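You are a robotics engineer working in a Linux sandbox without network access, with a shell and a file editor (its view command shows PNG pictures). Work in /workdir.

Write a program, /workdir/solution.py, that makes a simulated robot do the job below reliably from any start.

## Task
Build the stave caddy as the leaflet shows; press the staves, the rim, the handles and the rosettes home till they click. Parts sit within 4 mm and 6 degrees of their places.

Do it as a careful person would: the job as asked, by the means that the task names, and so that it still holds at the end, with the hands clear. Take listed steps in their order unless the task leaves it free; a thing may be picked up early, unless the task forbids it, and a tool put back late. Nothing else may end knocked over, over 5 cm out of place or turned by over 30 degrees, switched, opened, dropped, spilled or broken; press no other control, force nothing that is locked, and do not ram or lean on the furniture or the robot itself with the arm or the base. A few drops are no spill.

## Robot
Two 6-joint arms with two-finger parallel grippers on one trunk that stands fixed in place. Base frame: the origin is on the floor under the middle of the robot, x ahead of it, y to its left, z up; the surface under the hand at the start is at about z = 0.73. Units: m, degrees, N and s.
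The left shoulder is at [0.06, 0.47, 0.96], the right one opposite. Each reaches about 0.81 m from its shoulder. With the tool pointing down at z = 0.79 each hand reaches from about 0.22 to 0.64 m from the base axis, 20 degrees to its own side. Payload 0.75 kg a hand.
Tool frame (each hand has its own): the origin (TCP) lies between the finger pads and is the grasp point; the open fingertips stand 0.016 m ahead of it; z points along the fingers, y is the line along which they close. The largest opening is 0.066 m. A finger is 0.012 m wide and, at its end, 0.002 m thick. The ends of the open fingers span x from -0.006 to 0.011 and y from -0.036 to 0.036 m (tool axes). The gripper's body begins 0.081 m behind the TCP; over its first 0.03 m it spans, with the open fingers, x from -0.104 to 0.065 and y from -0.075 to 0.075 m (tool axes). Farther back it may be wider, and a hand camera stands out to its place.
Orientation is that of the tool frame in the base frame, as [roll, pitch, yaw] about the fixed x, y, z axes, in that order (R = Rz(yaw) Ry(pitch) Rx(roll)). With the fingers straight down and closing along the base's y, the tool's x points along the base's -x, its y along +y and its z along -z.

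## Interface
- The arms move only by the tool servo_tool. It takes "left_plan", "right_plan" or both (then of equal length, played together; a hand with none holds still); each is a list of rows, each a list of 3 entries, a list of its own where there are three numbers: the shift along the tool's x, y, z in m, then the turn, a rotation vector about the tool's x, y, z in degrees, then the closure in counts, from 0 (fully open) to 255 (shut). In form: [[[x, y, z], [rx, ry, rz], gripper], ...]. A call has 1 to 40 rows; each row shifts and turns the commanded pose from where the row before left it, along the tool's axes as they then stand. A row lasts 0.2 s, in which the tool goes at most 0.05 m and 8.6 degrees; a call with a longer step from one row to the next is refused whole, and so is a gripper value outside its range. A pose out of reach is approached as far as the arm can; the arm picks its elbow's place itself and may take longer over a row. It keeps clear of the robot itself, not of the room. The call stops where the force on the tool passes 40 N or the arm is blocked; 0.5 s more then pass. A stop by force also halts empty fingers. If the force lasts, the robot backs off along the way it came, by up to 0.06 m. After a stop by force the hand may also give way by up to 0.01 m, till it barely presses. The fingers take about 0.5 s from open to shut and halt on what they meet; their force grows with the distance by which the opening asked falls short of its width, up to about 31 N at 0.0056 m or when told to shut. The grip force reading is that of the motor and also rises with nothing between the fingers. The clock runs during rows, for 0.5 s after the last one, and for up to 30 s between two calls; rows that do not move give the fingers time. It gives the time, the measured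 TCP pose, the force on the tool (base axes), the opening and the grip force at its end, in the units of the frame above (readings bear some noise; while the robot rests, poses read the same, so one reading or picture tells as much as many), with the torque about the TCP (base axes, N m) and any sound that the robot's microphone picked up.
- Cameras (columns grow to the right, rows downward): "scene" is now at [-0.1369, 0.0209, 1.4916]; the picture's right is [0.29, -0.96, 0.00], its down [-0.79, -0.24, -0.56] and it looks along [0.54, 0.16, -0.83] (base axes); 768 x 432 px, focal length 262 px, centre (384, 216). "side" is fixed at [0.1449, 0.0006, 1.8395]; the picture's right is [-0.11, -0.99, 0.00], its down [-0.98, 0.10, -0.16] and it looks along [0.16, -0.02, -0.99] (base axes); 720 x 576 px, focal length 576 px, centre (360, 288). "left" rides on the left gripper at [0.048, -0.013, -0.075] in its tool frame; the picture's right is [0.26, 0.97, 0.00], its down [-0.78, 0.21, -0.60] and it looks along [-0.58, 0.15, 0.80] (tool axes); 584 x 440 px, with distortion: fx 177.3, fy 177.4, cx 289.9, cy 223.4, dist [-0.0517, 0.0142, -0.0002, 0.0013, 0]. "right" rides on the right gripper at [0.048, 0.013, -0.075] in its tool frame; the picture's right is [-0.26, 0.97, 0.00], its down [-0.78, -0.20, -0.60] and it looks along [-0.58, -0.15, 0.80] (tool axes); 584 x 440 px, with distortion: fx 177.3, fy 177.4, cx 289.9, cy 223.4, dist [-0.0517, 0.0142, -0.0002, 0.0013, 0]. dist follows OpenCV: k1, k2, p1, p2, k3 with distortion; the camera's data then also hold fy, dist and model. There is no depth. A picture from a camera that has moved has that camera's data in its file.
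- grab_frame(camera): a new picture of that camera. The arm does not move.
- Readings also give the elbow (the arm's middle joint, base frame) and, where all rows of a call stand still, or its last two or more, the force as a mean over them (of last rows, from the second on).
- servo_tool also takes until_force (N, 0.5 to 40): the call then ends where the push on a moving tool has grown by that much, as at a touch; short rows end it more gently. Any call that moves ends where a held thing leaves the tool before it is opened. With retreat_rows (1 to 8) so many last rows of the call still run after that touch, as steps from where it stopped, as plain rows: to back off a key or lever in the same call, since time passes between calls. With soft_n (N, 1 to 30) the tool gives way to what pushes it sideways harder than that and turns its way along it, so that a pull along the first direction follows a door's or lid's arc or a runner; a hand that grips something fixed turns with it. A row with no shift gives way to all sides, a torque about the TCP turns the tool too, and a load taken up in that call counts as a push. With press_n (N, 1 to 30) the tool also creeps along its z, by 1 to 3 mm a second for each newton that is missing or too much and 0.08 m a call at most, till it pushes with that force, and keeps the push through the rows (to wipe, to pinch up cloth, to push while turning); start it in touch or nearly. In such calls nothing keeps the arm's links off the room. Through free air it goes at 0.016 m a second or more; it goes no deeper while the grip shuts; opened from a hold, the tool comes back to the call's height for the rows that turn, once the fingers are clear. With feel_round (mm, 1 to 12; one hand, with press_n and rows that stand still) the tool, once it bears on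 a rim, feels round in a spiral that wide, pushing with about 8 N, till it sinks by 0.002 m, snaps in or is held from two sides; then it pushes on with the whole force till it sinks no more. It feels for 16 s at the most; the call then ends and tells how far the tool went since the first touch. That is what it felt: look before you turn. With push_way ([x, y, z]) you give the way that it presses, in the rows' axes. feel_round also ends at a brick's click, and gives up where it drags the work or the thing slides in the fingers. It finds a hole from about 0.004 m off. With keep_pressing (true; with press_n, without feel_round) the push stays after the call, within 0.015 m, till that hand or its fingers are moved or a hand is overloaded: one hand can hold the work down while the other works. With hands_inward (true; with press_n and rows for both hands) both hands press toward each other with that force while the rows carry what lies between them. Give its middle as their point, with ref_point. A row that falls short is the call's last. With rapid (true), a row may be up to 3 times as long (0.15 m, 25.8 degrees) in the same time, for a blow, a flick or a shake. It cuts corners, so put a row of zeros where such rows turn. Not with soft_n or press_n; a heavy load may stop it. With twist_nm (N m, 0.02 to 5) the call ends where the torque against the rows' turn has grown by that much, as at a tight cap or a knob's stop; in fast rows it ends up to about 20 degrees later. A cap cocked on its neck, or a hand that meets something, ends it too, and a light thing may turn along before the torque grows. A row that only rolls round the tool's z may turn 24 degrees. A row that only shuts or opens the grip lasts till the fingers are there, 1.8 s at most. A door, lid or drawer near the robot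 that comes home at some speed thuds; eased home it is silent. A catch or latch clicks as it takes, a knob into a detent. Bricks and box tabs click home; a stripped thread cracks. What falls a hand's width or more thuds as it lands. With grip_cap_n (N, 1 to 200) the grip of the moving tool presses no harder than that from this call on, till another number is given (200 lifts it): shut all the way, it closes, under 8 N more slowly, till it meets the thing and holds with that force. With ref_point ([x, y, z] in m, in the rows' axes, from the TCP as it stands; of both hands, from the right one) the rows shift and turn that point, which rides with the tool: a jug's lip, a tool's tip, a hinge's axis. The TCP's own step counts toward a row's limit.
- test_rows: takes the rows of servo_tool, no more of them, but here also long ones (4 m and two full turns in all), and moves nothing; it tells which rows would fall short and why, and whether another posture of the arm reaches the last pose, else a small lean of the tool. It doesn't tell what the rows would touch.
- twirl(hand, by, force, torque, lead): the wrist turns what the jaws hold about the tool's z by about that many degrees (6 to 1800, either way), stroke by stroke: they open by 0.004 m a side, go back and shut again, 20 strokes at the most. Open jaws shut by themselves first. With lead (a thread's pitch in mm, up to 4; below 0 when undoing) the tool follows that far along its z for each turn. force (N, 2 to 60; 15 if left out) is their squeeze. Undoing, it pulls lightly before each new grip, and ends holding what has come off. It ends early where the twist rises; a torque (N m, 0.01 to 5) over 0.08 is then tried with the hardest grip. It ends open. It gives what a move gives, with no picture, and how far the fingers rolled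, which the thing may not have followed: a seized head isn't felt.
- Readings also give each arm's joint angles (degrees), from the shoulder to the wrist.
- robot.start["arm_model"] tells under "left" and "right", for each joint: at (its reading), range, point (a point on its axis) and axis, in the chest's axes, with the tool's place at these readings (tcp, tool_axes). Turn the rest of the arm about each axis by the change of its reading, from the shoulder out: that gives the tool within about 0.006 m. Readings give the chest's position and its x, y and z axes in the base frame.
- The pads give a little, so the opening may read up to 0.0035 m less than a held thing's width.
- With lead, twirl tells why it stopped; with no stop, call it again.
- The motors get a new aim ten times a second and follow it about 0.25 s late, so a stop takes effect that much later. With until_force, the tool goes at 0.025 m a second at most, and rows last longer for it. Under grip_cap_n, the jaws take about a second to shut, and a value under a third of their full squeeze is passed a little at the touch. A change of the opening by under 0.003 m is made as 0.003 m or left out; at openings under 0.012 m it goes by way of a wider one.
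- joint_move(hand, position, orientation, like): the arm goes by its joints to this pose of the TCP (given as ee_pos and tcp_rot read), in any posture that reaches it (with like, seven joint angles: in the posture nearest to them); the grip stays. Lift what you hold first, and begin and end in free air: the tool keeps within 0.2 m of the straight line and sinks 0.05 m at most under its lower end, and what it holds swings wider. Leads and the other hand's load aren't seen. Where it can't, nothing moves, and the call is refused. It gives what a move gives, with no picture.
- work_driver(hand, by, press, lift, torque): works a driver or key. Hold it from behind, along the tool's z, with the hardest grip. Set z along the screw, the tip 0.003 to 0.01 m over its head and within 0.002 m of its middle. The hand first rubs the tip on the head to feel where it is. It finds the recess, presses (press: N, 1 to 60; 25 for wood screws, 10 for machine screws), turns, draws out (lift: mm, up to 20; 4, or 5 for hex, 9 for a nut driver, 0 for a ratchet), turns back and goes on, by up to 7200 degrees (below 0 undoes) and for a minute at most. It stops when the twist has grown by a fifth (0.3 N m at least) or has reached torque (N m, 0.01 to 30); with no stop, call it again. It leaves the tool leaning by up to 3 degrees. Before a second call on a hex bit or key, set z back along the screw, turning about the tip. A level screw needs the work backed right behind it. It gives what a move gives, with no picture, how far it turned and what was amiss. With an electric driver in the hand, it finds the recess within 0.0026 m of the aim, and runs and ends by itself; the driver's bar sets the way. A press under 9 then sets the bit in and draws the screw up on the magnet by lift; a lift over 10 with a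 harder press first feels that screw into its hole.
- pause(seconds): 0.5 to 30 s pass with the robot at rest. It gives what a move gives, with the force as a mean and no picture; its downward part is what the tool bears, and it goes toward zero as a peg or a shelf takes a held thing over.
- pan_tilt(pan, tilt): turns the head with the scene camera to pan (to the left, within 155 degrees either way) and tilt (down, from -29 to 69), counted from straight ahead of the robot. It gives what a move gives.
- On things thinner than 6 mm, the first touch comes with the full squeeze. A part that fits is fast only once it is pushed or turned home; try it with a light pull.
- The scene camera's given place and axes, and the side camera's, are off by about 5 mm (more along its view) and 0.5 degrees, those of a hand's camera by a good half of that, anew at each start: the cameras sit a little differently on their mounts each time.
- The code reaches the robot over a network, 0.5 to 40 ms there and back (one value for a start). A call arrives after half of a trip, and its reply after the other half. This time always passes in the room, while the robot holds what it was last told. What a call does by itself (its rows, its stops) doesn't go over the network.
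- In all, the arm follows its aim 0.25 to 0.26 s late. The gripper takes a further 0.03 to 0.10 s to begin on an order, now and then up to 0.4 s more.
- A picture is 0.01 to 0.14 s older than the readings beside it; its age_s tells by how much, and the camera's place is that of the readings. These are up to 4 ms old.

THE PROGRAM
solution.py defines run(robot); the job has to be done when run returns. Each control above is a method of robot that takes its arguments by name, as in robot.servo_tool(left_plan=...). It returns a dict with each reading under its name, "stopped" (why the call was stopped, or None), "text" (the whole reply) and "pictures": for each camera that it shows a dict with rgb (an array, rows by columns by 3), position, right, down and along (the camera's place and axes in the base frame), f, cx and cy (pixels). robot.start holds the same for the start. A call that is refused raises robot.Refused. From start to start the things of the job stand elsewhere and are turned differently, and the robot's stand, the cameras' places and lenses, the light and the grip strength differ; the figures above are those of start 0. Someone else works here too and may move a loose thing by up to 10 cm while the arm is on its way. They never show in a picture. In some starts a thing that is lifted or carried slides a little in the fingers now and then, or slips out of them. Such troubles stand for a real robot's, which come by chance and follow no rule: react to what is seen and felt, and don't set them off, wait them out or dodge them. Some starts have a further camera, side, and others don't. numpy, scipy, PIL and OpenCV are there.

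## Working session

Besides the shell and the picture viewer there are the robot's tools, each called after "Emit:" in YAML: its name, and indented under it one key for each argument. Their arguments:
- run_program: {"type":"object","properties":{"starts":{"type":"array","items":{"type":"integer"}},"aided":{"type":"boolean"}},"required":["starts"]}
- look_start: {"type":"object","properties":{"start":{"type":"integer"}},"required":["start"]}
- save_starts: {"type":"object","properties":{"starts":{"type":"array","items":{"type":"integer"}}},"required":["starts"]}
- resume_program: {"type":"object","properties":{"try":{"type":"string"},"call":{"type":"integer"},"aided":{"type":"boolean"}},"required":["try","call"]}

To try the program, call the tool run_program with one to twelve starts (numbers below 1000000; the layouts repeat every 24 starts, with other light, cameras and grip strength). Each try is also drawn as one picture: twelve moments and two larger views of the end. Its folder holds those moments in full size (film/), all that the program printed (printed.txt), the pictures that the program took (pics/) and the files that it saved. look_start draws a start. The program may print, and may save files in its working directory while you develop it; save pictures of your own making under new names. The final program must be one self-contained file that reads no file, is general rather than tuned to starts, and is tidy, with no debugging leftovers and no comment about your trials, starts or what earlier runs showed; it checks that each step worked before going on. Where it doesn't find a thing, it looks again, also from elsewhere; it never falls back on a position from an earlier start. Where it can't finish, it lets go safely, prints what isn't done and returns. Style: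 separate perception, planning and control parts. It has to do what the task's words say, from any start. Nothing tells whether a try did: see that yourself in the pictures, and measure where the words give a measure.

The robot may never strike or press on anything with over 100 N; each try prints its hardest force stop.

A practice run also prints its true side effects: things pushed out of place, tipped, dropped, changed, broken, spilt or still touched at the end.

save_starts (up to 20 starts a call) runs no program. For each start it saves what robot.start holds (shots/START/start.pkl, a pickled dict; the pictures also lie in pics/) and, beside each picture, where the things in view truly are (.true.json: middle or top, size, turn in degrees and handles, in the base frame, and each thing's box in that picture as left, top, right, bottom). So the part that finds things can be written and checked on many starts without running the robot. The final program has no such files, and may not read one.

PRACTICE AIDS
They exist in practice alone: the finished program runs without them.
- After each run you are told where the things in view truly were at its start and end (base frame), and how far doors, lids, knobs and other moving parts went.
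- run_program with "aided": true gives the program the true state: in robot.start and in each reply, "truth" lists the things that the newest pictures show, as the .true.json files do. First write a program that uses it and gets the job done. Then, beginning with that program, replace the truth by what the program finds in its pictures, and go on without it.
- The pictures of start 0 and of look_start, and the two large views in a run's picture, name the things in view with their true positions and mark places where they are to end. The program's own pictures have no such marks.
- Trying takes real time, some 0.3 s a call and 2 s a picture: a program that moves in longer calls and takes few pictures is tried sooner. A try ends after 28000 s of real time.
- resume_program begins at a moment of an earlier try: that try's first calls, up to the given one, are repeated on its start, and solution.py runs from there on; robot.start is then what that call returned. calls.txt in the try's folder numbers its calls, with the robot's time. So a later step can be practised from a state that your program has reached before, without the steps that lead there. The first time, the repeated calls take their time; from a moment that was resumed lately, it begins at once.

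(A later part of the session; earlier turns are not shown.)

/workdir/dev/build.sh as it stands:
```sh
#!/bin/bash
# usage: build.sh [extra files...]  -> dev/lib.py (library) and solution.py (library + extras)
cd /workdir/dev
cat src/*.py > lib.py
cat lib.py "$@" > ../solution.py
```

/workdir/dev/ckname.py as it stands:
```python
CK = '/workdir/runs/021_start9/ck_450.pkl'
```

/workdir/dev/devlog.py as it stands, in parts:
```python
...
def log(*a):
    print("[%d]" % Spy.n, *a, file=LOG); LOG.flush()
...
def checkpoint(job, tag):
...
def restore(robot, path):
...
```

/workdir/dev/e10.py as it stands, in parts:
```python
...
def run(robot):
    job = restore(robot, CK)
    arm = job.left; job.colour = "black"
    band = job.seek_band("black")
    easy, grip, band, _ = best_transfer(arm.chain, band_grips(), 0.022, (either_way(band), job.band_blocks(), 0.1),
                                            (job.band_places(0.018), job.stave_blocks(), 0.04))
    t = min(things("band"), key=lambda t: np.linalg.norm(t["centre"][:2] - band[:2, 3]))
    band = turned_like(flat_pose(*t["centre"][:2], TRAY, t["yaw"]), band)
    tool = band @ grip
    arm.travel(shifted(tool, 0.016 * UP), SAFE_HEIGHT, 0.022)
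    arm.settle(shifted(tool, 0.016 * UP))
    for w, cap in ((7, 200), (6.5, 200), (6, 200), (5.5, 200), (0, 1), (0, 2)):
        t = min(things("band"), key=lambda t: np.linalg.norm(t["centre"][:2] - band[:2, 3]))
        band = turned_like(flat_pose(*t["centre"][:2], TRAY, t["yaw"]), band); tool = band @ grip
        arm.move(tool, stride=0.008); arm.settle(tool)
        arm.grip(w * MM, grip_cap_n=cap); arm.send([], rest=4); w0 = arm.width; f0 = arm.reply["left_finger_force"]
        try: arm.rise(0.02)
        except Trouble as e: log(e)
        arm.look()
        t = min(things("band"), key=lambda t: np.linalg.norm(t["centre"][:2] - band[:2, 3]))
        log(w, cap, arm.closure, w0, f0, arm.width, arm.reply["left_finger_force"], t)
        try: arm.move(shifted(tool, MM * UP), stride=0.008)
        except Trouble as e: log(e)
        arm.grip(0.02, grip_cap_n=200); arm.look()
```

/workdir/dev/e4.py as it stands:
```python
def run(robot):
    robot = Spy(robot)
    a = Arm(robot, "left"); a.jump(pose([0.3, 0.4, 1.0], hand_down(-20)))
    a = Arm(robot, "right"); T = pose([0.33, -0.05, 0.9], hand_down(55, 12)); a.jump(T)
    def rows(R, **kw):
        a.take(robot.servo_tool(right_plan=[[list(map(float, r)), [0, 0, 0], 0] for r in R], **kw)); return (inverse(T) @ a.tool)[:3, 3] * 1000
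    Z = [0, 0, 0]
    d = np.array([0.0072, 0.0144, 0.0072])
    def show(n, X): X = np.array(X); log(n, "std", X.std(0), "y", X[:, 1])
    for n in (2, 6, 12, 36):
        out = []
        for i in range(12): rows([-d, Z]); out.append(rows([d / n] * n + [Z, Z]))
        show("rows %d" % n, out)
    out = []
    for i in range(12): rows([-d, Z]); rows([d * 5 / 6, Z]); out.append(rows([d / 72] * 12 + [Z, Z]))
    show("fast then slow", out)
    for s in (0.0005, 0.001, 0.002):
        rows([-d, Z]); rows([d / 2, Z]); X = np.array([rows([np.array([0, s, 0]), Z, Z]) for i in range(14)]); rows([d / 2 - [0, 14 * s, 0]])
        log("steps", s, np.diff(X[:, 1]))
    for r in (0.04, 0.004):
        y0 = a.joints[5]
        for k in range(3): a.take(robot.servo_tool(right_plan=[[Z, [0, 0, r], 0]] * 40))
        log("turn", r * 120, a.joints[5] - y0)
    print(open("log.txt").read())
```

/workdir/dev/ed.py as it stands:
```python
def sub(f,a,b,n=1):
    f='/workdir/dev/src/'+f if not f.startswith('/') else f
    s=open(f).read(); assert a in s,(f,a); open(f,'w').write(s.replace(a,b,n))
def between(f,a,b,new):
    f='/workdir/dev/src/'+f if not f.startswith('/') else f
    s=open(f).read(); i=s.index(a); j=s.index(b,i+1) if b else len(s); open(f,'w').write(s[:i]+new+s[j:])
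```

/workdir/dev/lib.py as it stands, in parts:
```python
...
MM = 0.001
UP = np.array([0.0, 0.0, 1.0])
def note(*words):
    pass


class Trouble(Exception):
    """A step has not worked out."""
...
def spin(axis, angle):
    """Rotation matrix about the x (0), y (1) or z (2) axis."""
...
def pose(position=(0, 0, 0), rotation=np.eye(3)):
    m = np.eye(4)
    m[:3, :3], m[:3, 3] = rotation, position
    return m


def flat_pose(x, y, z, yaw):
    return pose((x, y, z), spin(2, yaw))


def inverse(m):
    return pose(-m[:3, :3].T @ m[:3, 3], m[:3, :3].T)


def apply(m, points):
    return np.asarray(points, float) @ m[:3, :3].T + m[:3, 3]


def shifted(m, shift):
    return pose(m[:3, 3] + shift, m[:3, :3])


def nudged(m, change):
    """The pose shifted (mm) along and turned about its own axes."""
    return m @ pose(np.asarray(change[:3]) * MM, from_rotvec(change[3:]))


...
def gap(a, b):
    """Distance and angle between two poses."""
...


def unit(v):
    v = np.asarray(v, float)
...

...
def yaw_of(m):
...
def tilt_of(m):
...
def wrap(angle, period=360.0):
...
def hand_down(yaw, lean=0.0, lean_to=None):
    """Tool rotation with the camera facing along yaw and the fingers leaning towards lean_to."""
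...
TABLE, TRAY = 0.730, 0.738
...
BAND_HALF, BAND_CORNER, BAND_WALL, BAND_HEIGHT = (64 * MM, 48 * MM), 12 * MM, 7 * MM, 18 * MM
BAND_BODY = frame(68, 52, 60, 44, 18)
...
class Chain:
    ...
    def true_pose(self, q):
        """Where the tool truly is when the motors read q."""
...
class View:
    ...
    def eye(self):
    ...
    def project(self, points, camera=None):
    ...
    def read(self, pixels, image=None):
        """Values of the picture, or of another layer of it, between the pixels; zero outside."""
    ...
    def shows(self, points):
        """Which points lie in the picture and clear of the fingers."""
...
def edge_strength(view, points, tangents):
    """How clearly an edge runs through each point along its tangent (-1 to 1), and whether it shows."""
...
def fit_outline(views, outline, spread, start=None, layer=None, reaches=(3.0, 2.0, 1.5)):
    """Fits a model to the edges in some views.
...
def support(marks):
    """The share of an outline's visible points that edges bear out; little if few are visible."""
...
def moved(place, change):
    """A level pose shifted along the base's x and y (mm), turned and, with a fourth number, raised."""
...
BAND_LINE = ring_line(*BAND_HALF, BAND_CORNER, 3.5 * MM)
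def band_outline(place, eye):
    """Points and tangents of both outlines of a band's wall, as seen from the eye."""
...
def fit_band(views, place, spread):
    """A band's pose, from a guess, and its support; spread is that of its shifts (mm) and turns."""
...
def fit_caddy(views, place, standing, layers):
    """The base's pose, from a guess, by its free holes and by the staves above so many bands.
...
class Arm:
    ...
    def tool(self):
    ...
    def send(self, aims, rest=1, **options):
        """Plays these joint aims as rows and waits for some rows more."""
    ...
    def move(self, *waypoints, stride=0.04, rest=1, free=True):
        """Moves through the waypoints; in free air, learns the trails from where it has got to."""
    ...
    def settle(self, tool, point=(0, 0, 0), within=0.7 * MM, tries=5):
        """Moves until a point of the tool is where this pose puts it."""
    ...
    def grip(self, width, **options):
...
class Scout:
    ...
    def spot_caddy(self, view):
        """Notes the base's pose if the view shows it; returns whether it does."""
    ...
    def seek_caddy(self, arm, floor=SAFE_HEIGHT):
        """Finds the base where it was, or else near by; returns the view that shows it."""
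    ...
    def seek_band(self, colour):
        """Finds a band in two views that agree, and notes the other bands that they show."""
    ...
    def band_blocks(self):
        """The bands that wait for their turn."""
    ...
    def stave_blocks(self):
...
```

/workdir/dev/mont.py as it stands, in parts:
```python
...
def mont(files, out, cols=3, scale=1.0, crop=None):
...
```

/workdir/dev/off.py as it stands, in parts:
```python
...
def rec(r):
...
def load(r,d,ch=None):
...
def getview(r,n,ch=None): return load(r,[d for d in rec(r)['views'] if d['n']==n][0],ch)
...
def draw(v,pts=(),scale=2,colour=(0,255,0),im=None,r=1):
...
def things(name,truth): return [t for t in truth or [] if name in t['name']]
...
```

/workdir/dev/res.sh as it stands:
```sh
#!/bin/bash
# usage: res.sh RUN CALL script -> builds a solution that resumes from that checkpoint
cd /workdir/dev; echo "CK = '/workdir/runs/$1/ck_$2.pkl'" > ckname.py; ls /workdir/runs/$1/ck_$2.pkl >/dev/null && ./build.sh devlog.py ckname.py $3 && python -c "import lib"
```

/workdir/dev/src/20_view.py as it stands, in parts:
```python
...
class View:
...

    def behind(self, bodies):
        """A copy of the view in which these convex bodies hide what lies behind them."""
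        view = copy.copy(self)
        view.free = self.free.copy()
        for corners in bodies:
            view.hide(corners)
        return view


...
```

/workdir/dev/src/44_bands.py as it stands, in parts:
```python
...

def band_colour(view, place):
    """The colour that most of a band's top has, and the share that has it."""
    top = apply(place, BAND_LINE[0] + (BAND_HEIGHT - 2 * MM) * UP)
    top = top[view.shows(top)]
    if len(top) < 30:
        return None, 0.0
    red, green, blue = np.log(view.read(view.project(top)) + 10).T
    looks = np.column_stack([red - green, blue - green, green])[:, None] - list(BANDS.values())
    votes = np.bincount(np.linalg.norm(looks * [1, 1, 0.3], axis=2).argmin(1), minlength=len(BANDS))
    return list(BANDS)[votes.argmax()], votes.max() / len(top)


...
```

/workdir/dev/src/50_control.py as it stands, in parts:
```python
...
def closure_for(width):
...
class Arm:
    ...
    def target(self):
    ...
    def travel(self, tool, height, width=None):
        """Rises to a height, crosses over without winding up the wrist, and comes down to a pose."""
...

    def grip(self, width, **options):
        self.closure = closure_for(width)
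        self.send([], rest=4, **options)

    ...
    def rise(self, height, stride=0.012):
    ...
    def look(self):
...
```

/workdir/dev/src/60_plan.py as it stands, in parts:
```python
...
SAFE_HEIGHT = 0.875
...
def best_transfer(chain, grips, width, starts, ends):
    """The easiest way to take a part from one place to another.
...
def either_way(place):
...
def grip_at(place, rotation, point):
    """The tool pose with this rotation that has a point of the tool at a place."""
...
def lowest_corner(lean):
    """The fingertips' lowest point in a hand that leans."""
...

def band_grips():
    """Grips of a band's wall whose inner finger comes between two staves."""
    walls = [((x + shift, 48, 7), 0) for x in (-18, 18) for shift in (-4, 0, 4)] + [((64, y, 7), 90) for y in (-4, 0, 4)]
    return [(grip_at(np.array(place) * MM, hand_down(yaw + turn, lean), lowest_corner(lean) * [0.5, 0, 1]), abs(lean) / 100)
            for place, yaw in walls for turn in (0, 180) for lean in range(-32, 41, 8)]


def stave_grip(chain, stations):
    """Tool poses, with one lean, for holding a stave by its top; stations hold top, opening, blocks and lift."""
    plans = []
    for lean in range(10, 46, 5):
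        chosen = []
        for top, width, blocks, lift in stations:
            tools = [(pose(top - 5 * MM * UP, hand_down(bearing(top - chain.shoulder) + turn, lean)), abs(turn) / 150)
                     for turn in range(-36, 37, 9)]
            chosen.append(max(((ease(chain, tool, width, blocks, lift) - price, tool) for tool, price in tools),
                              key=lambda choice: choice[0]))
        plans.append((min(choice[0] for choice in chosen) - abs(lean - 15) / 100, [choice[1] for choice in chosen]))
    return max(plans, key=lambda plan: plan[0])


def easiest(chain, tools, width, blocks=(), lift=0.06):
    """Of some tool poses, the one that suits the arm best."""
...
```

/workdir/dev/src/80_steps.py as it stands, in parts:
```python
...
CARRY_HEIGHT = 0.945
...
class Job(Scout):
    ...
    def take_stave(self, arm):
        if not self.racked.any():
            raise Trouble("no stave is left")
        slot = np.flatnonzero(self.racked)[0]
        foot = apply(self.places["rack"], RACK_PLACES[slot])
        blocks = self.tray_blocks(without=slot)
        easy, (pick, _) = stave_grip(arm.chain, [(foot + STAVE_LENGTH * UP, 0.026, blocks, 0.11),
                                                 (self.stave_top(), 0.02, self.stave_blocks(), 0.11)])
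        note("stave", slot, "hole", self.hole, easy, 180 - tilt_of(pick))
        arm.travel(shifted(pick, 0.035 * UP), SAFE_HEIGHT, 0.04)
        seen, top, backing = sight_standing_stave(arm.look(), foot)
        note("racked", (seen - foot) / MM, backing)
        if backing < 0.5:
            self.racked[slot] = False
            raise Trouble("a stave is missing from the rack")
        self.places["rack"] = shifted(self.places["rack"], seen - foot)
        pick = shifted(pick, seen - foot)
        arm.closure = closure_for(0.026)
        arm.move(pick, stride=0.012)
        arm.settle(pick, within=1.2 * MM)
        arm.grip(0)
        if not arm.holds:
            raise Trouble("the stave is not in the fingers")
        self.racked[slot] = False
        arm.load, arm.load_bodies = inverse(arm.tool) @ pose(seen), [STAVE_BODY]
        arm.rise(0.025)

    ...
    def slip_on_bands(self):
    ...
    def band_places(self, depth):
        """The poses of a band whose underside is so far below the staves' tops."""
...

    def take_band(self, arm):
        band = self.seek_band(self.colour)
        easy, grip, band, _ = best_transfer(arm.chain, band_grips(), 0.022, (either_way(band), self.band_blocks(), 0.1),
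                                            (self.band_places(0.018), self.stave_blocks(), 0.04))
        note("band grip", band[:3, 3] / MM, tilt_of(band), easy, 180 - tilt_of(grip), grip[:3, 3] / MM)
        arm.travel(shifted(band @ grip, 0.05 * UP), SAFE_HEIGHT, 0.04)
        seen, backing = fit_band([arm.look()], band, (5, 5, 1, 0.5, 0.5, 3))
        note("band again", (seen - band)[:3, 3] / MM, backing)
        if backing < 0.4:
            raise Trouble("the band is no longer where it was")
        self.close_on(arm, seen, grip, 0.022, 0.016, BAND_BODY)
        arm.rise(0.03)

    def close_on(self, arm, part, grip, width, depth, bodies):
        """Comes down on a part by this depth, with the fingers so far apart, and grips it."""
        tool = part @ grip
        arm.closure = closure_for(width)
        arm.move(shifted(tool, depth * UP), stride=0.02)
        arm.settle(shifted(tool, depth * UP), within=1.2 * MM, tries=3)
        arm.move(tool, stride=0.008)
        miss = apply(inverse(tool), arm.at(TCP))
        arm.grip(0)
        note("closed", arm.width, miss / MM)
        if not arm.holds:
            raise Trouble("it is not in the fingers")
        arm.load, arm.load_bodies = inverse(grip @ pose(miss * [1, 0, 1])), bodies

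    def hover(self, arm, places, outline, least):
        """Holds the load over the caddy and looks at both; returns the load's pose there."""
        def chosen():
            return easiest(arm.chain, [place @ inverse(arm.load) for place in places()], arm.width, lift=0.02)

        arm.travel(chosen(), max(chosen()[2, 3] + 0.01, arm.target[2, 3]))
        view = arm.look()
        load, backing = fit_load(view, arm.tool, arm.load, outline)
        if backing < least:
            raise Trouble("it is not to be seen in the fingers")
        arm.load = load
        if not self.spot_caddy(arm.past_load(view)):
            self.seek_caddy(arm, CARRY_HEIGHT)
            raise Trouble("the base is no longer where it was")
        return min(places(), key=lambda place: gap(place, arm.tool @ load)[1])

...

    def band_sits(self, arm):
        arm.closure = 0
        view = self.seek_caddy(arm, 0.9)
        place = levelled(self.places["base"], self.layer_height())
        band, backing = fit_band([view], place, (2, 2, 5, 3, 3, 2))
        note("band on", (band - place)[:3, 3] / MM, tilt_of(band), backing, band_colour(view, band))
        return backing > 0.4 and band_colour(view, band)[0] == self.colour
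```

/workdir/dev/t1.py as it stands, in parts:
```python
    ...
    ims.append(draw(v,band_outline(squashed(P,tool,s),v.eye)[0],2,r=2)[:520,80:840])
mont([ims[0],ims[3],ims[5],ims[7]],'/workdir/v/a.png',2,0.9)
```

```bash
cd /workdir/runs/027_start9; cut -c1-250 log.txt; cd /workdir/dev; sed -i -e "s/'026'/'027'/g" -e "s/\[-6:\]/[-12::2]/" t2.py; python t2.py
```

```text
[471] 7 200 228 0.0076 0.1 0.0076 0.0 {'name': 'plaited band', 'centre': [0.594, 0.216, 0.747], 'size': [0.135, 0.103, 0.018], 'yaw': -89.0, 'tilt': 0, 'foot_top_z': [0.738, 0.756]}
[484] 6.5 200 230 0.0048 19.4 0.0048 19.6 {'name': 'plaited band', 'centre': [0.589, 0.216, 0.765], 'size': [0.135, 0.103, 0.018], 'yaw': -88.0, 'tilt': 1, 'foot_top_z': [0.756, 0.775]}
[494]    >> stopped in row 2 (left hand): the held thing left the tool; the commanded pose is now the measured one
[494] Traceback (most recent call last):
  File "solution.py", line 2017, in run
    try: f(robot)
         ~^^^^^^^
  File "solution.py", line 2041, in run
    arm.grip(w * MM, grip_cap_n=cap); arm.send([], rest=4); w0 = arm.width; f0 = arm.reply["left_finger_force"]
    ~~~~~~~~^^^^^^^^^^^^^^^^^^^^^^^^
  File "solution.py", line 1185, in grip
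    self.send([], rest=4, **options)
    ~~~~~~~~~^^^^^^^^^^^^^^^^^^^^^^^
  File "solution.py", line 1975, in send
    try: _send(self, aims, *a, **k)
         ~~~~~^^^^^^^^^^^^^^^^^^^^^
  File "solution.py", line 1131, in send
    raise Trouble("the %s arm was stopped: %s" % (self.name, self.reply["stopped"]))
<run_path>.Trouble: the left arm was stopped: stopped in row 2 (left hand): the held thing left the tool; the commanded pose is now the measured one
Traceback (most recent call last):
  File "/workdir/dev/t2.py", line 13, in <module>
    best.append((edge_strength(v,p[far],unit(tg[far]))[0].mean(),s))
                 ~~~~~~~~~~~~~^^^^^^^^^^^^^^^^^^^^^^^^
  File "/workdir/dev/lib.py", line 574, in edge_strength
    xx, xy, yy = np.moveaxis(view.read(2 * pixels + 0.5, view.cache["edges"]), -1, 0)
                             ~~~~~~~~~^^^^^^^^^^^^^^^^^^^^^^^^^^^^^^^^^^^^^^^
  File "/workdir/dev/lib.py", line 299, in read
    values = cv2.remap(image, flat.reshape(-1, 1024, 2), None, cv2.INTER_LINEAR)
cv2.error: OpenCV(4.12.0) /io/opencv/modules/imgproc/src/imgwarp.cpp:1703: error: (-215:Assertion failed) !_map1.empty() in function 'remap'
```

```bash
cd /workdir/dev; python -c "
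from off import *
for r in ('026','027'):
  for n,name,kw,rep in rec(r)['calls']:
    if name=='servo_tool' and rep['left_width']<0.021: print(r,n,kw,rep['left_width'],rep['left_finger_force'],rep['left_ee_pos'],rep['stopped'] and 'STOP', rep['time_s'])
" | tail -32
```

```text
026 485 {} 0.0164 1.0 [0.545, 0.2344, 0.7692] None 805.5
026 486 {} 0.016 0.0 [0.5482, 0.2344, 0.7691] None 807.0
026 487 {} 0.0164 0.4 [0.547, 0.2345, 0.7694] None 808.7
026 488 {} 0.016 0.0 [0.5485, 0.2345, 0.7693] None 810.0
026 489 {} 0.0162 0.1 [0.5471, 0.2343, 0.7691] None 811.8
026 490 {} 0.0164 1.4 [0.5465, 0.2342, 0.7689] None 813.1
026 491 {} 0.0172 3.9 [0.5411, 0.2342, 0.7576] None 814.2
026 492 {} 0.0136 23.8 [0.5413, 0.2338, 0.7598] None 815.5
026 493 {} 0.007 2.4 [0.5403, 0.234, 0.7735] STOP 816.5
027 468 {'grip_cap_n': 200} 0.0076 0.1 [0.5448, 0.2355, 0.7614] None 782.0
027 469 {} 0.0076 0.1 [0.545, 0.2354, 0.7618] None 783.3
027 470 {} 0.0076 0.0 [0.5436, 0.2366, 0.7802] None 785.0
027 472 {} 0.0076 0.0 [0.5446, 0.2355, 0.7622] None 786.9
027 473 {'grip_cap_n': 200} 0.0196 0.1 [0.5436, 0.2354, 0.7598] None 788.5
027 475 {} 0.0196 0.0 [0.5408, 0.2355, 0.7592] None 790.2
027 476 {} 0.0196 0.0 [0.541, 0.2351, 0.7614] None 791.1
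027 477 {} 0.0196 0.0 [0.5399, 0.2347, 0.7611] None 792.4
027 478 {} 0.0196 0.1 [0.541, 0.2348, 0.7611] None 794.1
027 479 {} 0.0196 0.1 [0.5387, 0.2352, 0.7595] None 795.0
027 480 {} 0.0196 0.0 [0.5406, 0.2348, 0.7614] None 796.8
027 481 {'grip_cap_n': 200} 0.0048 19.4 [0.5425, 0.2344, 0.7623] None 798.5
027 482 {} 0.0048 19.4 [0.5426, 0.2344, 0.7626] None 799.8
027 483 {} 0.0048 19.6 [0.5407, 0.2358, 0.7806] None 801.5
027 485 {} 0.0048 19.3 [0.5409, 0.2351, 0.7619] None 803.4
027 486 {'grip_cap_n': 200} 0.0198 0.2 [0.5383, 0.2367, 0.759] None 805.0
027 488 {} 0.0198 0.1 [0.5385, 0.2339, 0.7622] None 806.7
027 489 {} 0.0198 0.0 [0.5386, 0.2329, 0.7623] None 807.8
027 490 {} 0.0198 0.0 [0.5361, 0.2343, 0.7597] None 809.5
027 491 {} 0.0198 0.1 [0.5371, 0.2334, 0.7613] None 811.2
027 492 {} 0.0198 0.0 [0.5369, 0.2351, 0.7597] None 813.0
027 493 {} 0.0198 0.1 [0.5379, 0.2334, 0.7607] None 814.7
027 494 {'grip_cap_n': 200} 0.0048 22.1 [0.5395, 0.2326, 0.7631] STOP 816.2
```

```bash
cd /workdir/dev; python - <<'E'
s=open('e10.py').read()
s=s.replace("((7, 200), (6.5, 200), (6, 200), (5.5, 200), (0, 1), (0, 2))","((0, 1), (0, 1), (0, 2), (0, 3))")
s=s.replace("        arm.grip(w * MM, grip_cap_n=cap); arm.send([], rest=4); w0","""        for k in range(3):
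            try: arm.grip(w * MM, grip_cap_n=cap)
            except Trouble as e: log(e)
            log(arm.width, arm.reply["left_finger_force"])
        w0""").replace("arm.move(tool, stride=0.008); arm.settle(tool)","arm.move(tool, stride=0.008); arm.settle(tool, within=MM, tries=2)")
open('e10.py','w').write(s)
E
./res.sh 021_start9 450 e10.py; cat > t2.py <<'E'
from off import *
import sys
r=sys.argv[1]; R=rec(r); ims=[]
def squashed(P,tool,s):
    S=np.eye(4); S[1,1]=s
    return tool@S@inverse(tool)@P
for d in R['views']:
    if d['width']>0.012: continue
    v=load(r,d); tool=v.chain.true_pose(v.joints)
    t=min(things('band',v.truth),key=lambda t:np.linalg.norm(t['centre']-tool[:3,3])); c=t['centre']; P=flat_pose(c[0],c[1],c[2]-0.009,t['yaw'])
    best=[]
    for s in np.arange(0.65,1.05,0.005):
        p,tg=band_outline(squashed(P,tool,s),v.eye)
        far=abs(apply(inverse(tool),p)[:,1])>0.05
        best.append((edge_strength(v,p[far],unit(tg[far]))[0].mean(),s))
    sc,s=max(best); print(d['n'],v.width,round(sc,2),round(s,3),(inverse(tool)@P)[:3,3]*1000)
    ims.append(draw(v,band_outline(squashed(P,tool,s),v.eye)[0],2,r=2)[:520,80:840])
mont(ims,'/workdir/v/a.png',2,0.7)
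E
```

```text
(no output)
```

Emit:
resume_program:
  try: "021_start9"
  call: 450
  aided: true

```text
start 9: the program ran to its end; ended at 833 s after 55 calls; force stops 0; side effects: none; picture: runs/028_start9/film.png
truly, at the start (base frame, m): drilled caddy base middle [0.533, -0.029, 0.739], turned 114.0 degrees; lining pad middle [0.444, -0.457, 0.745], turned -168.0 degrees; plaited band middle [0.595, 0.216, 0.747], turned -89.0 degrees; plaited band middle [0.46, 0.34, 0.747], turned 3.0 degrees; plaited band middle [0.613, 0.394, 0.747], turned -177.0 degrees; plaited band middle [0.451, 0.201, 0.747], turned 87.0 degrees; wooden stave middle [0.625, -0.225, 0.786], turned -90.0 degrees; wooden stave middle [0.625, -0.275, 0.786], turned -90.0 degrees; wooden stave middle [0.625, -0.325, 0.786], turned -90.0 degrees; wooden stave middle [0.625, -0.375, 0.786], turned -90.0 degrees; wooden stave middle [0.625, -0.425, 0.786], turned -90.0 degrees; wooden stave middle [0.67, -0.225, 0.786], turned -90.0 degrees; wooden stave middle [0.67, -0.275, 0.786], turned -90.0 degrees; wooden stave middle [0.67, -0.325, 0.786], turned -90.0 degrees; wooden stave middle [0.67, -0.375, 0.786], turned -90.0 degrees; wooden stave middle [0.67, -0.425, 0.786], turned -90.0 degrees
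truly, at the end (base frame, m): drilled caddy base middle [0.402, -0.02, 0.739], turned 172.0 degrees; lining pad middle [0.402, -0.02, 0.755], turned 172.0 degrees; plaited band middle [0.58, 0.217, 0.747], turned -89.0 degrees; plaited band middle [0.46, 0.34, 0.747], turned 3.0 degrees; plaited band middle [0.613, 0.394, 0.747], turned -177.0 degrees; plaited band middle [0.451, 0.201, 0.747], turned 87.0 degrees; wooden stave middle [0.443, 0.012, 0.784], turned -55.0 degrees; wooden stave middle [0.458, -0.01, 0.784], turned -31.0 degrees; wooden stave middle [0.407, 0.017, 0.784], turned -55.0 degrees; wooden stave middle [0.372, 0.022, 0.784], turned -48.0 degrees; wooden stave middle [0.453, -0.046, 0.784], turned -52.0 degrees; wooden stave middle [0.351, 0.005, 0.784], turned -52.0 degrees; wooden stave middle [0.432, -0.063, 0.784], turned -62.0 degrees; wooden stave middle [0.397, -0.058, 0.784], turned -53.0 degrees; wooden stave middle [0.346, -0.03, 0.784], turned -39.0 degrees; wooden stave middle [0.361, -0.053, 0.784], turned -1.0 degrees
```

```bash
cd /workdir/runs/028_start9; cut -c1-230 log.txt; cd /workdir/dev;  python t2.py 028
```

```text
[468] 0.006 4.1
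[469] 0.0062 3.4
[470] 0.0062 3.5
[472] 0 1 255 0.0062 3.5 0.0062 3.7 {'name': 'plaited band', 'centre': [0.592, 0.217, 0.765], 'size': [0.135, 0.103, 0.018], 'yaw': -89.0, 'tilt': 1, 'foot_top_z': [0.756, 0.775]}
[478] 0.0072 1.8
[479] 0.007 0.8
[480] 0.007 0.5
[482] 0 1 255 0.007 0.5 0.007 0.7 {'name': 'plaited band', 'centre': [0.591, 0.218, 0.77], 'size': [0.135, 0.103, 0.018], 'yaw': -89.0, 'tilt': 0, 'foot_top_z': [0.761, 0.78]}
[489] 0.006 3.7
[490] 0.006 4.2
[491] 0.006 4.5
[493] 0 2 255 0.006 4.5 0.006 5.1 {'name': 'plaited band', 'centre': [0.584, 0.218, 0.772], 'size': [0.135, 0.103, 0.018], 'yaw': -89.0, 'tilt': 0, 'foot_top_z': [0.763, 0.782]}
[498] 0.007 2.4
[499] 0.0068 27.5
[500] 0.006 4.2
[502] 0 3 255 0.006 4.2 0.006 4.9 {'name': 'plaited band', 'centre': [0.579, 0.218, 0.765], 'size': [0.135, 0.103, 0.018], 'yaw': -89.0, 'tilt': 1, 'foot_top_z': [0.755, 0.775]}
472 0.0062 0.22 0.885 [ 20.11 -44.2   25.79]
482 0.007 0.2 0.965 [ 22.3  -43.92  22.34]
493 0.006 0.21 0.87 [ 21.1  -44.5   18.26]
502 0.006 0.22 0.865 [ 21.36 -44.15  22.24]
```

```bash
cd /workdir/dev; cat > t3.py <<'E'
from off import *
import sys
errs=[]
for r,sel in [('022',slice(0,9))]+[('008_start%d'%s,slice(-7,None)) for s in (0,1,4,17,23)]:
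    ds=[d for d in rec(r)['views'] if d['hand']=='left'][sel]
    for d in ds:
        v=load(r,d); out=[]
        for t in things('band',d['truth']):
            P=flat_pose(*t['centre'][:2],TRAY,t['yaw'])
            if v.shows(apply(P,BAND_LINE[0])).mean()<0.6: continue
            p,b=fit_band([v],moved(P,(2,-2,2)),(8,8,0.1,0.1,0.1,8))
            e=(p-P)[:2,3]*1000; dist=np.linalg.norm(v.eye-P[:3,3]); away=unit((P[:3,3]-v.eye)[:2])
            el=np.degrees(np.arcsin((v.eye[2]-TRAY)/dist))
            errs.append((dist*1000,el,e@away,np.cross(np.r_[away,0],np.r_[e,0])[2],wrap(yaw_of(p)-t['yaw'],180),b))
errs=np.array(errs)
for lo,hi in ((0,200),(200,260),(260,330),(330,500)):
    m=(errs[:,0]>lo)&(errs[:,0]<=hi); print(lo,hi,m.sum(),errs[m].mean(0),errs[m].std(0))
E
python t3.py
```

```text
0 200 2 [178.45  48.95  -4.21   0.56  -0.38   0.5 ] [2.85 0.16 0.11 0.11 0.23 0.03]
200 260 27 [228.47  80.64   2.05  -0.01   0.59   0.62] [5.3  5.89 1.43 2.25 1.1  0.21]
260 330 53 [304.19  62.4    1.16  -0.03   0.53   0.63] [16.59 11.94  2.4   2.53  1.    0.19]
330 500 24 [365.39  50.9    1.34  -1.12   0.57   0.72] [28.27  8.55  2.6   2.64  1.58  0.19]
```

```bash
cd /workdir/dev; cat > t3.py <<'E'
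from off import *
ims=[]
for n in (454,456,458,460,467,469):
    v=getview('022',n)
    t=things('band',v.truth)[0]; P=flat_pose(*t['centre'][:2],TRAY,t['yaw'])
    p,b=fit_band([v],moved(P,(2,-2,2)),(8,8,0.1,0.1,0.1,8))
    print(n,t['centre'],(p-P)[:2,3]*1000,wrap(yaw_of(p)-t['yaw'],180),b,v.eye)
    im=draw(v,band_outline(P,v.eye)[0],4,r=1); im=draw(v,band_outline(p,v.eye)[0],4,(0,0,255),im,r=1)
    u=(v.project(P[:3,3])*4).astype(int); u=np.clip(u,[260,260],[2076,1500])
    ims.append(im[u[1]-260:u[1]+260,u[0]-260:u[0]+260])
mont(ims,'/workdir/v/a.png',3)
E
python t3.py
```

```text
454 [0.595, 0.216, 0.747] [2.65 2.05] -0.27472126260661867 0.9559149769689307 [0.42 0.3  0.96]
456 [0.595, 0.216, 0.747] [3.49 1.19] -0.10935124190361023 0.9769230769230769 [0.4  0.29 1.04]
458 [0.595, 0.216, 0.747] [ 5.87 -0.15] 0.007232529493506945 0.8492323655348558 [0.56 0.25 0.95]
460 [0.595, 0.216, 0.747] [2.84 0.46] 0.09339565244459891 0.580109354654948 [0.56 0.18 0.87]
467 [0.595, 0.216, 0.747] [4.75 0.74] 0.09475777526067475 0.7820986234224759 [0.55 0.23 0.95]
469 [0.595, 0.216, 0.747] [ 5.73 -0.04] -0.06725012132835673 0.868896484375 [0.56 0.25 0.95]
```

View /workdir/v/a.png

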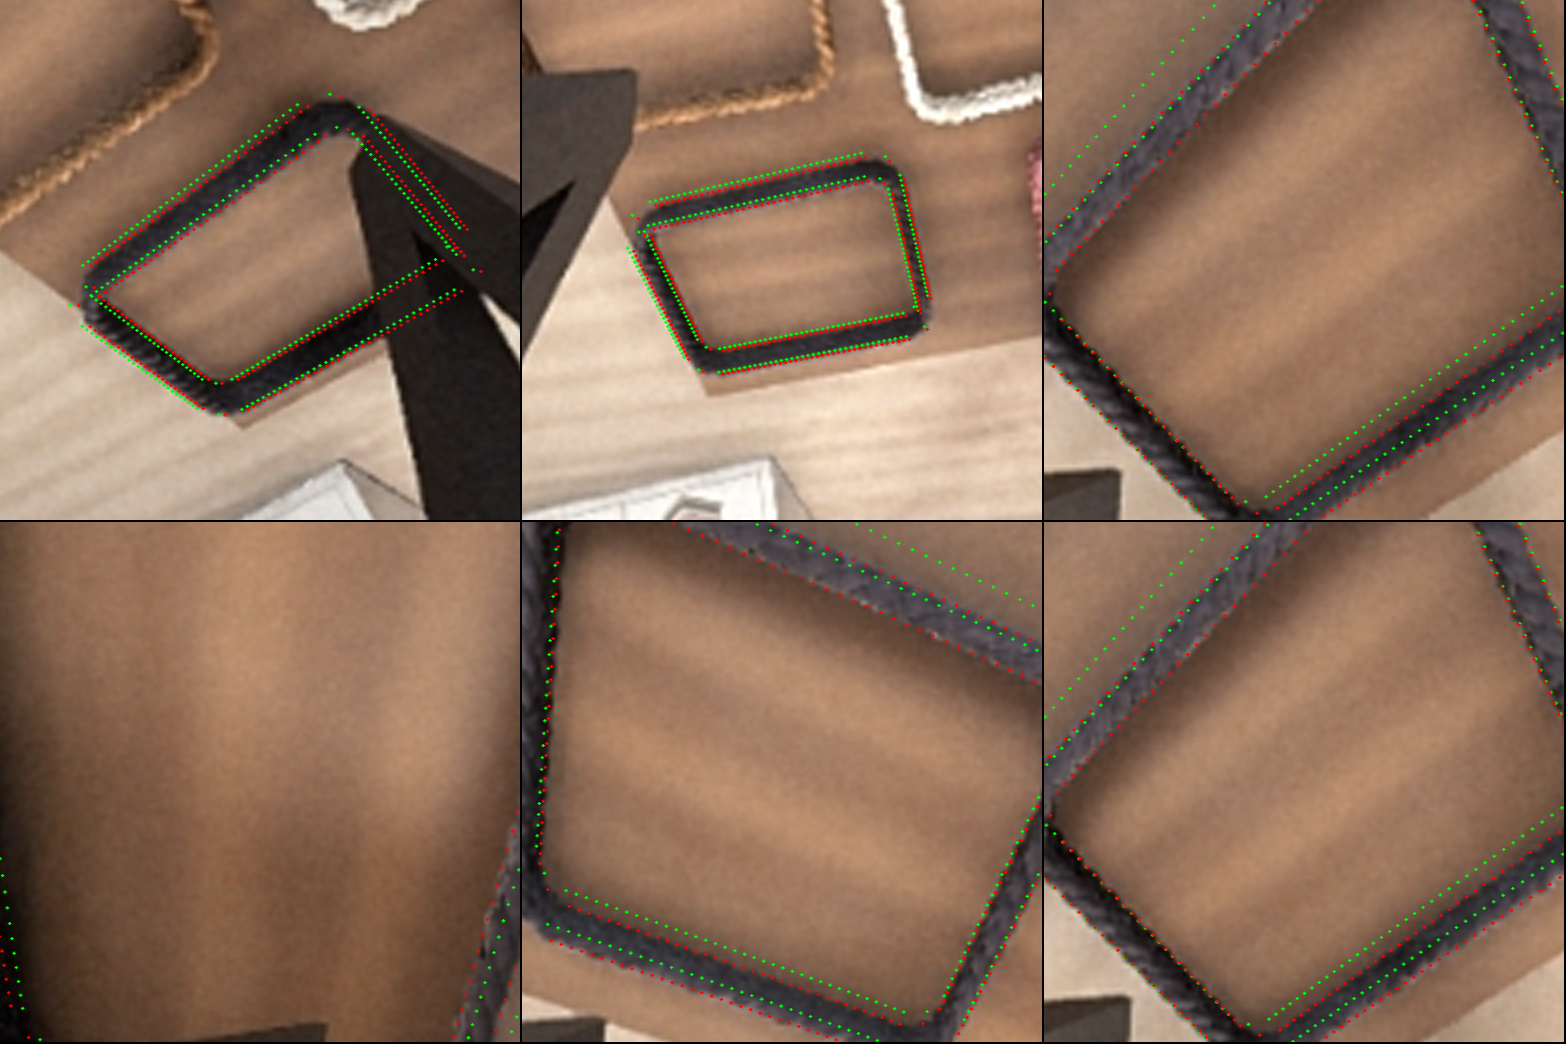

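```bash
cd /workdir/dev; python - <<'E'
from ed import *
sub('20_view.py','''    def behind(self, bodies):''','''    def shrunk(self, factor):
        """A coarser copy of the view, in which the grain of a near thing no longer shows."""
        view = copy.copy(self)
        view.rgb, view.free = (cv2.resize(layer, None, fx=1 / factor, fy=1 / factor, interpolation=cv2.INTER_AREA)
                               for layer in (self.rgb, self.free))
        view.focal, view.centre, view.cache = self.focal / factor, (self.centre + 0.5) / factor - 0.5, {}
        return view

    def behind(self, bodies):''')
sub('44_bands.py','''def band_colour(''','''def sight_held_band(view, tool, load):
    """A held band's pose in the tool frame, the same with the grip's squash in it, and the fit's support."""
    def poses(change):
        slid = nudged(np.eye(4), (change[0], 0, change[1], 0, change[2], change[4]))
        return slid @ load, slid @ np.diag([1, 0.86 + change[3] / 100, 1, 1]) @ load

    def outline(change, eye):
        return band_outline(tool @ poses(change)[1], eye)

    view = view.shrunk(2)
    trials = np.array(list(itertools.product(range(-9, 10, 3), [0], range(-15, 16, 3), range(-10, 13, 3), [0])), float)
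    scores = edge_strength(view, *np.swapaxes([outline(trial, view.eye) for trial in trials], 0, 1))[0].mean(1)
    fits = [fit_outline([view], outline, (4, 1.5, 4, 8, 1), start, reaches=(3, 2, 2))
            for start in (np.zeros(5), trials[scores.argmax()])]
    change, marks = max(fits, key=lambda fit: support(fit[1]))
    note("held band", change, [support(f[1]) for f in fits])
    return *poses(change), support(marks)


def band_colour(''')
between('60_plan.py','def band_grips','def stave_grip','''def band_grips():
    """Grips of a band's long wall that come between two staves and have its nearer end under the camera."""
    return [(grip_at(np.array([x, 48, 7]) * MM, hand_down(yaw, lean), lowest_corner(lean) * [0.5, 0, 1]), abs(lean) / 100)
            for x, yaw in ((-18, 0), (18, 180)) for lean in range(-32, 41, 8)]


''')
between('80_steps.py','    def take_band','    def close_on','''    def take_band(self, arm):
        band = self.seek_band(self.colour)
        easy, grip, band, _ = best_transfer(arm.chain, band_grips(), 0.022, (either_way(band), self.band_blocks(), 0.1),
                                            (self.band_places(0.006), self.stave_blocks(), 0.04))
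        note("band grip", band[:3, 3] / MM, tilt_of(band), easy, 180 - tilt_of(grip), grip[:3, 3] / MM)
        arm.travel(shifted(band @ grip, 0.07 * UP), SAFE_HEIGHT, 0.04)
        seen, backing = fit_band([arm.look().shrunk(2)], band, (6, 6, 0.5, 0.5, 0.5, 3))
        note("band again", (seen - band)[:3, 3] / MM, backing)
        if backing < 0.4:
            raise Trouble("the band is no longer where it was")
        self.close_on(arm, seen, grip, 0.022, 0.016, BAND_BODY, 1)
        arm.rise(0.03)

''')
sub('80_steps.py','width, depth, bodies):','width, depth, bodies, newtons=200):')
sub('80_steps.py','''        arm.grip(0)
        note("closed"''','''        arm.grip(0, newtons)
        note("closed"''')
sub('50_control.py','''    def grip(self, width, **options):
        self.closure = closure_for(width)
        self.send([], rest=4, **options)''','''    def grip(self, width, newtons=200):
        self.closure = closure_for(width)
        self.send([], rest=4 if newtons > 30 else 10, grip_cap_n=newtons)''')
between('80_steps.py','    def hover','    def band_sits','''    def hover(self, arm, places):
        """Holds the load at the easiest of these poses and takes a picture."""
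        tool = easiest(arm.chain, [place @ inverse(arm.load) for place in places], arm.width, lift=0.02)
        height = max(tool[2, 3] + 0.01, arm.target[2, 3])
        arm.travel(tool, height)
        return arm.look()

    def confirm_caddy(self, arm, view):
        if not self.spot_caddy(view):
            self.seek_caddy(arm, CARRY_HEIGHT)
            raise Trouble("the base is no longer where it was")

    def put_band(self, arm):
        """The grip squashes the band: its far wall is kept above the staves and springs out as the fingers open."""
        view = self.hover(arm, self.band_places(-0.022))
        load, squashed, backing = sight_held_band(view, arm.tool, arm.load)
        if backing < 0.35:
            raise Trouble("the band is not to be seen in the fingers")
        self.confirm_caddy(arm, view.behind([apply(arm.tool @ squashed, bar) for bar in BAND_BODY]))
        tilt, depth = VARIANTS[self.layers]
        band = min(self.band_places(depth), key=lambda place: gap(place, arm.tool @ load)[1])
        wall = pose((0, BAND_HALF[1], 0))
        tool = band @ wall @ pose(rotation=spin(0, -tilt)) @ inverse(wall) @ inverse(load)
        arm.move(shifted(tool, (depth + 5 * MM) * UP))
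        arm.settle(shifted(tool, (depth + 4 * MM) * UP), within=0.8 * MM)
        arm.move(tool, stride=0.004)
        note("lowered", (arm.tool - tool)[:3, 3] / MM, gap(arm.tool, tool)[1], arm.width, arm.force)
        arm.look()
        arm.grip(0.018)
        arm.look()
        arm.rise(0.05)

''')
E
cat > e9.py <<'E'
VARIANTS = [(8, 0.006), (8, 0.006), (5, 0.004), (0, -0.002)]
_sits = Job.band_sits
def band_sits(self, arm):
    r = _sits(self, arm)
    log("TRUTH", [(t["centre"], t["yaw"], t["tilt"]) for t in things("band") + things("base") if np.linalg.norm(t["centre"][:2] - self.places["base"][:2, 3]) < 0.05])
    return r
Job.band_sits = band_sits
TRIES = 1
@guarded
def run(robot):
    job = restore(robot, CK)
    job.slip_on_bands(); checkpoint(job, "bands")
E
./res.sh 021_start9 450 e9.py
```

```text
(no output)
```

Emit:
resume_program:
  try: "021_start9"
  call: 450
  aided: true

```text
start 9: the program ran to its end; ended at 796 s after 26 calls; force stops 0; side effects: none; picture: runs/029_start9/film.png
truly, at the start (base frame, m): drilled caddy base middle [0.533, -0.029, 0.739], turned 114.0 degrees; lining pad middle [0.444, -0.457, 0.745], turned -168.0 degrees; plaited band middle [0.595, 0.216, 0.747], turned -89.0 degrees; plaited band middle [0.46, 0.34, 0.747], turned 3.0 degrees; plaited band middle [0.613, 0.394, 0.747], turned -177.0 degrees; plaited band middle [0.451, 0.201, 0.747], turned 87.0 degrees; wooden stave middle [0.625, -0.225, 0.786], turned -90.0 degrees; wooden stave middle [0.625, -0.275, 0.786], turned -90.0 degrees; wooden stave middle [0.625, -0.325, 0.786], turned -90.0 degrees; wooden stave middle [0.625, -0.375, 0.786], turned -90.0 degrees; wooden stave middle [0.625, -0.425, 0.786], turned -90.0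 degrees; wooden stave middle [0.67, -0.225, 0.786], turned -90.0 degrees; wooden stave middle [0.67, -0.275, 0.786], turned -90.0 degrees; wooden stave middle [0.67, -0.325, 0.786], turned -90.0 degrees; wooden stave middle [0.67, -0.375, 0.786], turned -90.0 degrees; wooden stave middle [0.67, -0.425, 0.786], turned -90.0 degrees
truly, at the end (base frame, m): drilled caddy base middle [0.402, -0.02, 0.739], turned 172.0 degrees; lining pad middle [0.402, -0.02, 0.755], turned 172.0 degrees; plaited band middle [0.404, -0.008, 0.805], turned 172.0 degrees; plaited band middle [0.46, 0.34, 0.747], turned 3.0 degrees; plaited band middle [0.613, 0.394, 0.747], turned -177.0 degrees; plaited band middle [0.451, 0.201, 0.747], turned 87.0 degrees; wooden stave middle [0.443, 0.012, 0.784], turned -55.0 degrees; wooden stave middle [0.458, -0.01, 0.784], turned -31.0 degrees; wooden stave middle [0.407, 0.017, 0.784], turned -55.0 degrees; wooden stave middle [0.372, 0.022, 0.784], turned -48.0 degrees; wooden stave middle [0.453, -0.046, 0.784], turned -52.0 degrees; wooden stave middle [0.351, 0.005, 0.784], turned -52.0 degrees; wooden stave middle [0.432, -0.063, 0.784], turned -62.0 degrees; wooden stave middle [0.397, -0.058, 0.784], turned -53.0 degrees; wooden stave middle [0.346, -0.03, 0.784], turned -39.0 degrees; wooden stave middle [0.361, -0.053, 0.784], turned -1.0 degrees
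e 1670, in persist
    raise Trouble("it does not come to sit right")
<run_path>.Trouble: it does not come to sit right
```

```bash
cd /workdir/runs/029_start9; cut -c1-200 log.txt | grep -v "^ "
```

```text
[458] band grip [601.18 216.51 733.81] 2.406 0.938 0.0 [-18.   48.   23.6]
[460] band again [-3.71  0.53  2.3 ] 0.814
[465] closed 0.006 [0.14 1.74 1.37]
[468] held band [-0.08 -7.05 -0.34 -2.93  0.31] [0.65 0.85]
[468] caddy [-0.42  2.02] -0.007 [0.75] [0.81 0.45 0.   0.84 0.78 0.   0.   0.52 0.6  1.  ]
[470] lowered [ 0.17  1.11 -0.35] 0.143 0.006 [ 0.5 -0.7  0.6]
[476] caddy [ 0.46 -1.75] -0.024 [0.81] [0.8  0.73 0.85 0.73 0.84 0.81 0.92 0.95 0.86 0.64]
[476] band on [ 0.93 -2.1  -4.35] 6.099 0.416 ('cream', np.float64(0.46923076923076923))
[476] TRUTH [([0.404, -0.008, 0.805], 172.0, 38), ([0.402, -0.02, 0.739], 172.0, 0)]
[476] Traceback (most recent call last):
<run_path>.Trouble: it does not come to sit right
```

```bash
cd /workdir/dev; python -c "
from off import *
R=rec('029')
for d in R['views'][-4:]: print(d['n'],d['width'],things('band',d['truth'])[0])
mont([d['file'] for d in R['views'][-4:]],'/workdir/v/a.png',2,1.5,crop=(40,0,500,300))
"
```

```text
468 0.0064 {'name': 'plaited band', 'centre': [0.402, -0.021, 0.867], 'size': [0.135, 0.103, 0.018], 'yaw': 172.0, 'tilt': 0, 'foot_top_z': [0.857, 0.876]}
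471 0.0064 {'name': 'plaited band', 'centre': [0.403, -0.016, 0.838], 'size': [0.135, 0.103, 0.018], 'yaw': 172.0, 'tilt': 8, 'foot_top_z': [0.821, 0.855]}
473 0.0184 {'name': 'plaited band', 'centre': [0.404, -0.008, 0.805], 'size': [0.135, 0.103, 0.018], 'yaw': 172.0, 'tilt': 38, 'foot_top_z': [0.766, 0.845]}
476 0.066 {'name': 'plaited band', 'centre': [0.404, -0.008, 0.805], 'size': [0.135, 0.103, 0.018], 'yaw': 172.0, 'tilt': 38, 'foot_top_z': [0.766, 0.845]}
```

View /workdir/v/a.png

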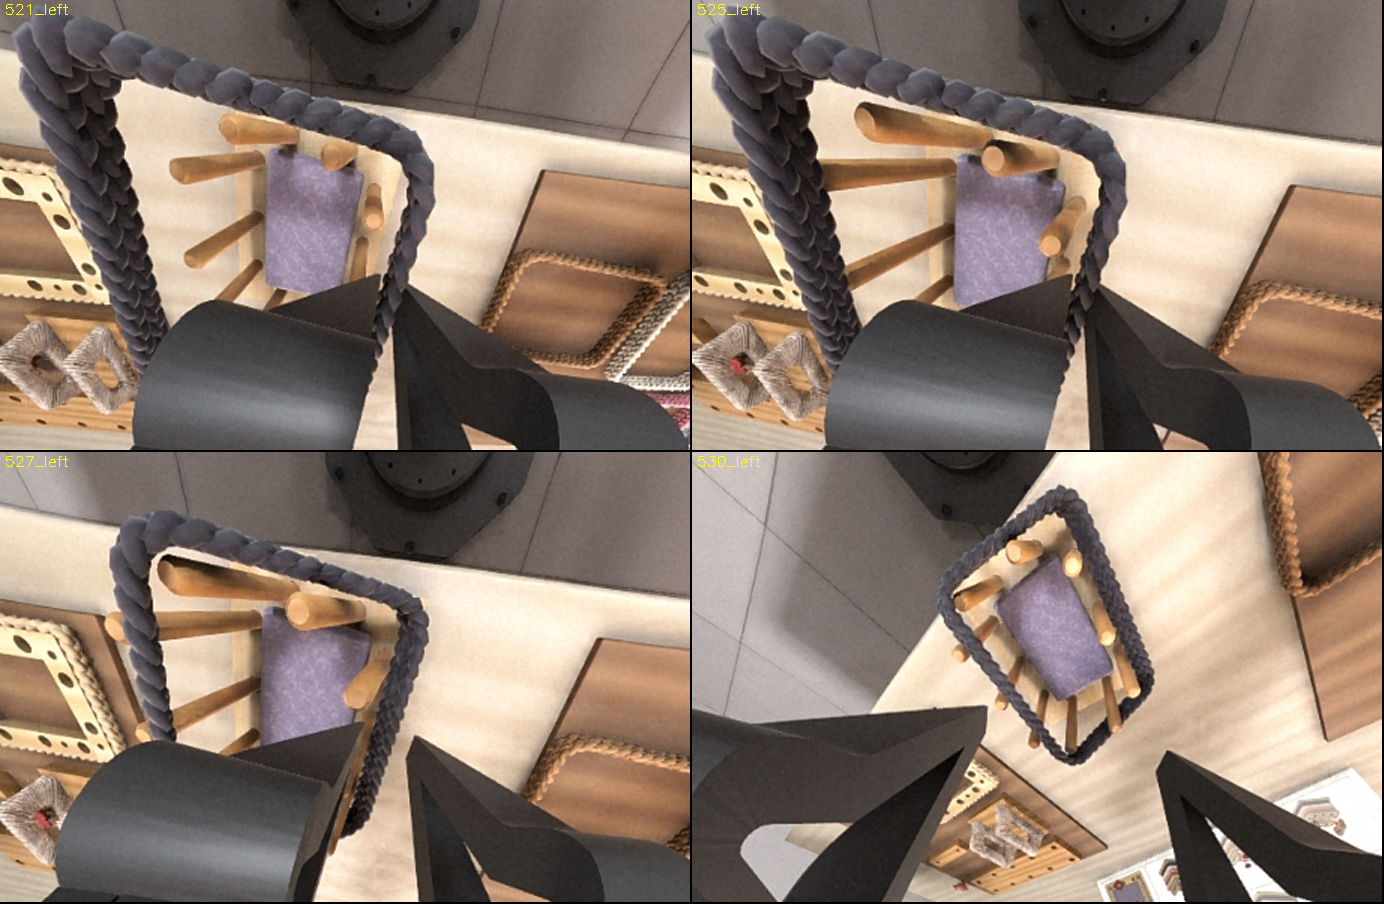

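```bash
cd /workdir/dev; cat > t3.py <<'E'
from off import *
v=getview('029',468); tool=v.chain.true_pose(v.joints)
B=flat_pose(0.402,-0.020,0.748,172)
p,b,_=fit_caddy([v],B,np.ones(10,bool),0); print('caddy',(p-B)[:3,3]*1000,yaw_of(p),b)
P=flat_pose(0.402,-0.021,0.858,172); L=inverse(tool)@P; print(L[:3]*[1,1,1,1000])
w=v.shrunk(2)
for name,f,sp in (('sy,x,z',lambda c:pose([c[1]*MM,0,c[2]*MM])@np.diag([1,0.84+c[0]/100,1,1]),(8,5,8)),
   ('sy,x,sz,y',lambda c:pose([c[1]*MM,c[3]*MM,0])@np.diag([1,0.84+c[0]/100,1+c[2]/100,1]),(8,5,20,3))):
    c,m=fit_outline([w],lambda c,e:band_outline(tool@f(c)@L,e),sp,reaches=(5,3,2)); print(name,c,support(m))
im=draw(v,band_outline(tool@f(c)@L,v.eye)[0],2.5,r=2)
cv2.imwrite('/workdir/v/a.png',im[:650,50:950])
E
python t3.py
```

```text
caddy [-0.82  0.93  0.  ] 173.21219991236615 0.31303709696948046
[[  1.    -0.    -0.   -13.98]
 [ -0.    -1.    -0.   -49.33]
 [ -0.     0.    -1.    17.7 ]]
sy,x,z [-2.94  2.29 -3.21] 0.552953500014085
sy,x,sz,y [2.62 2.43 5.64 2.2 ] 0.6079341040717231
```

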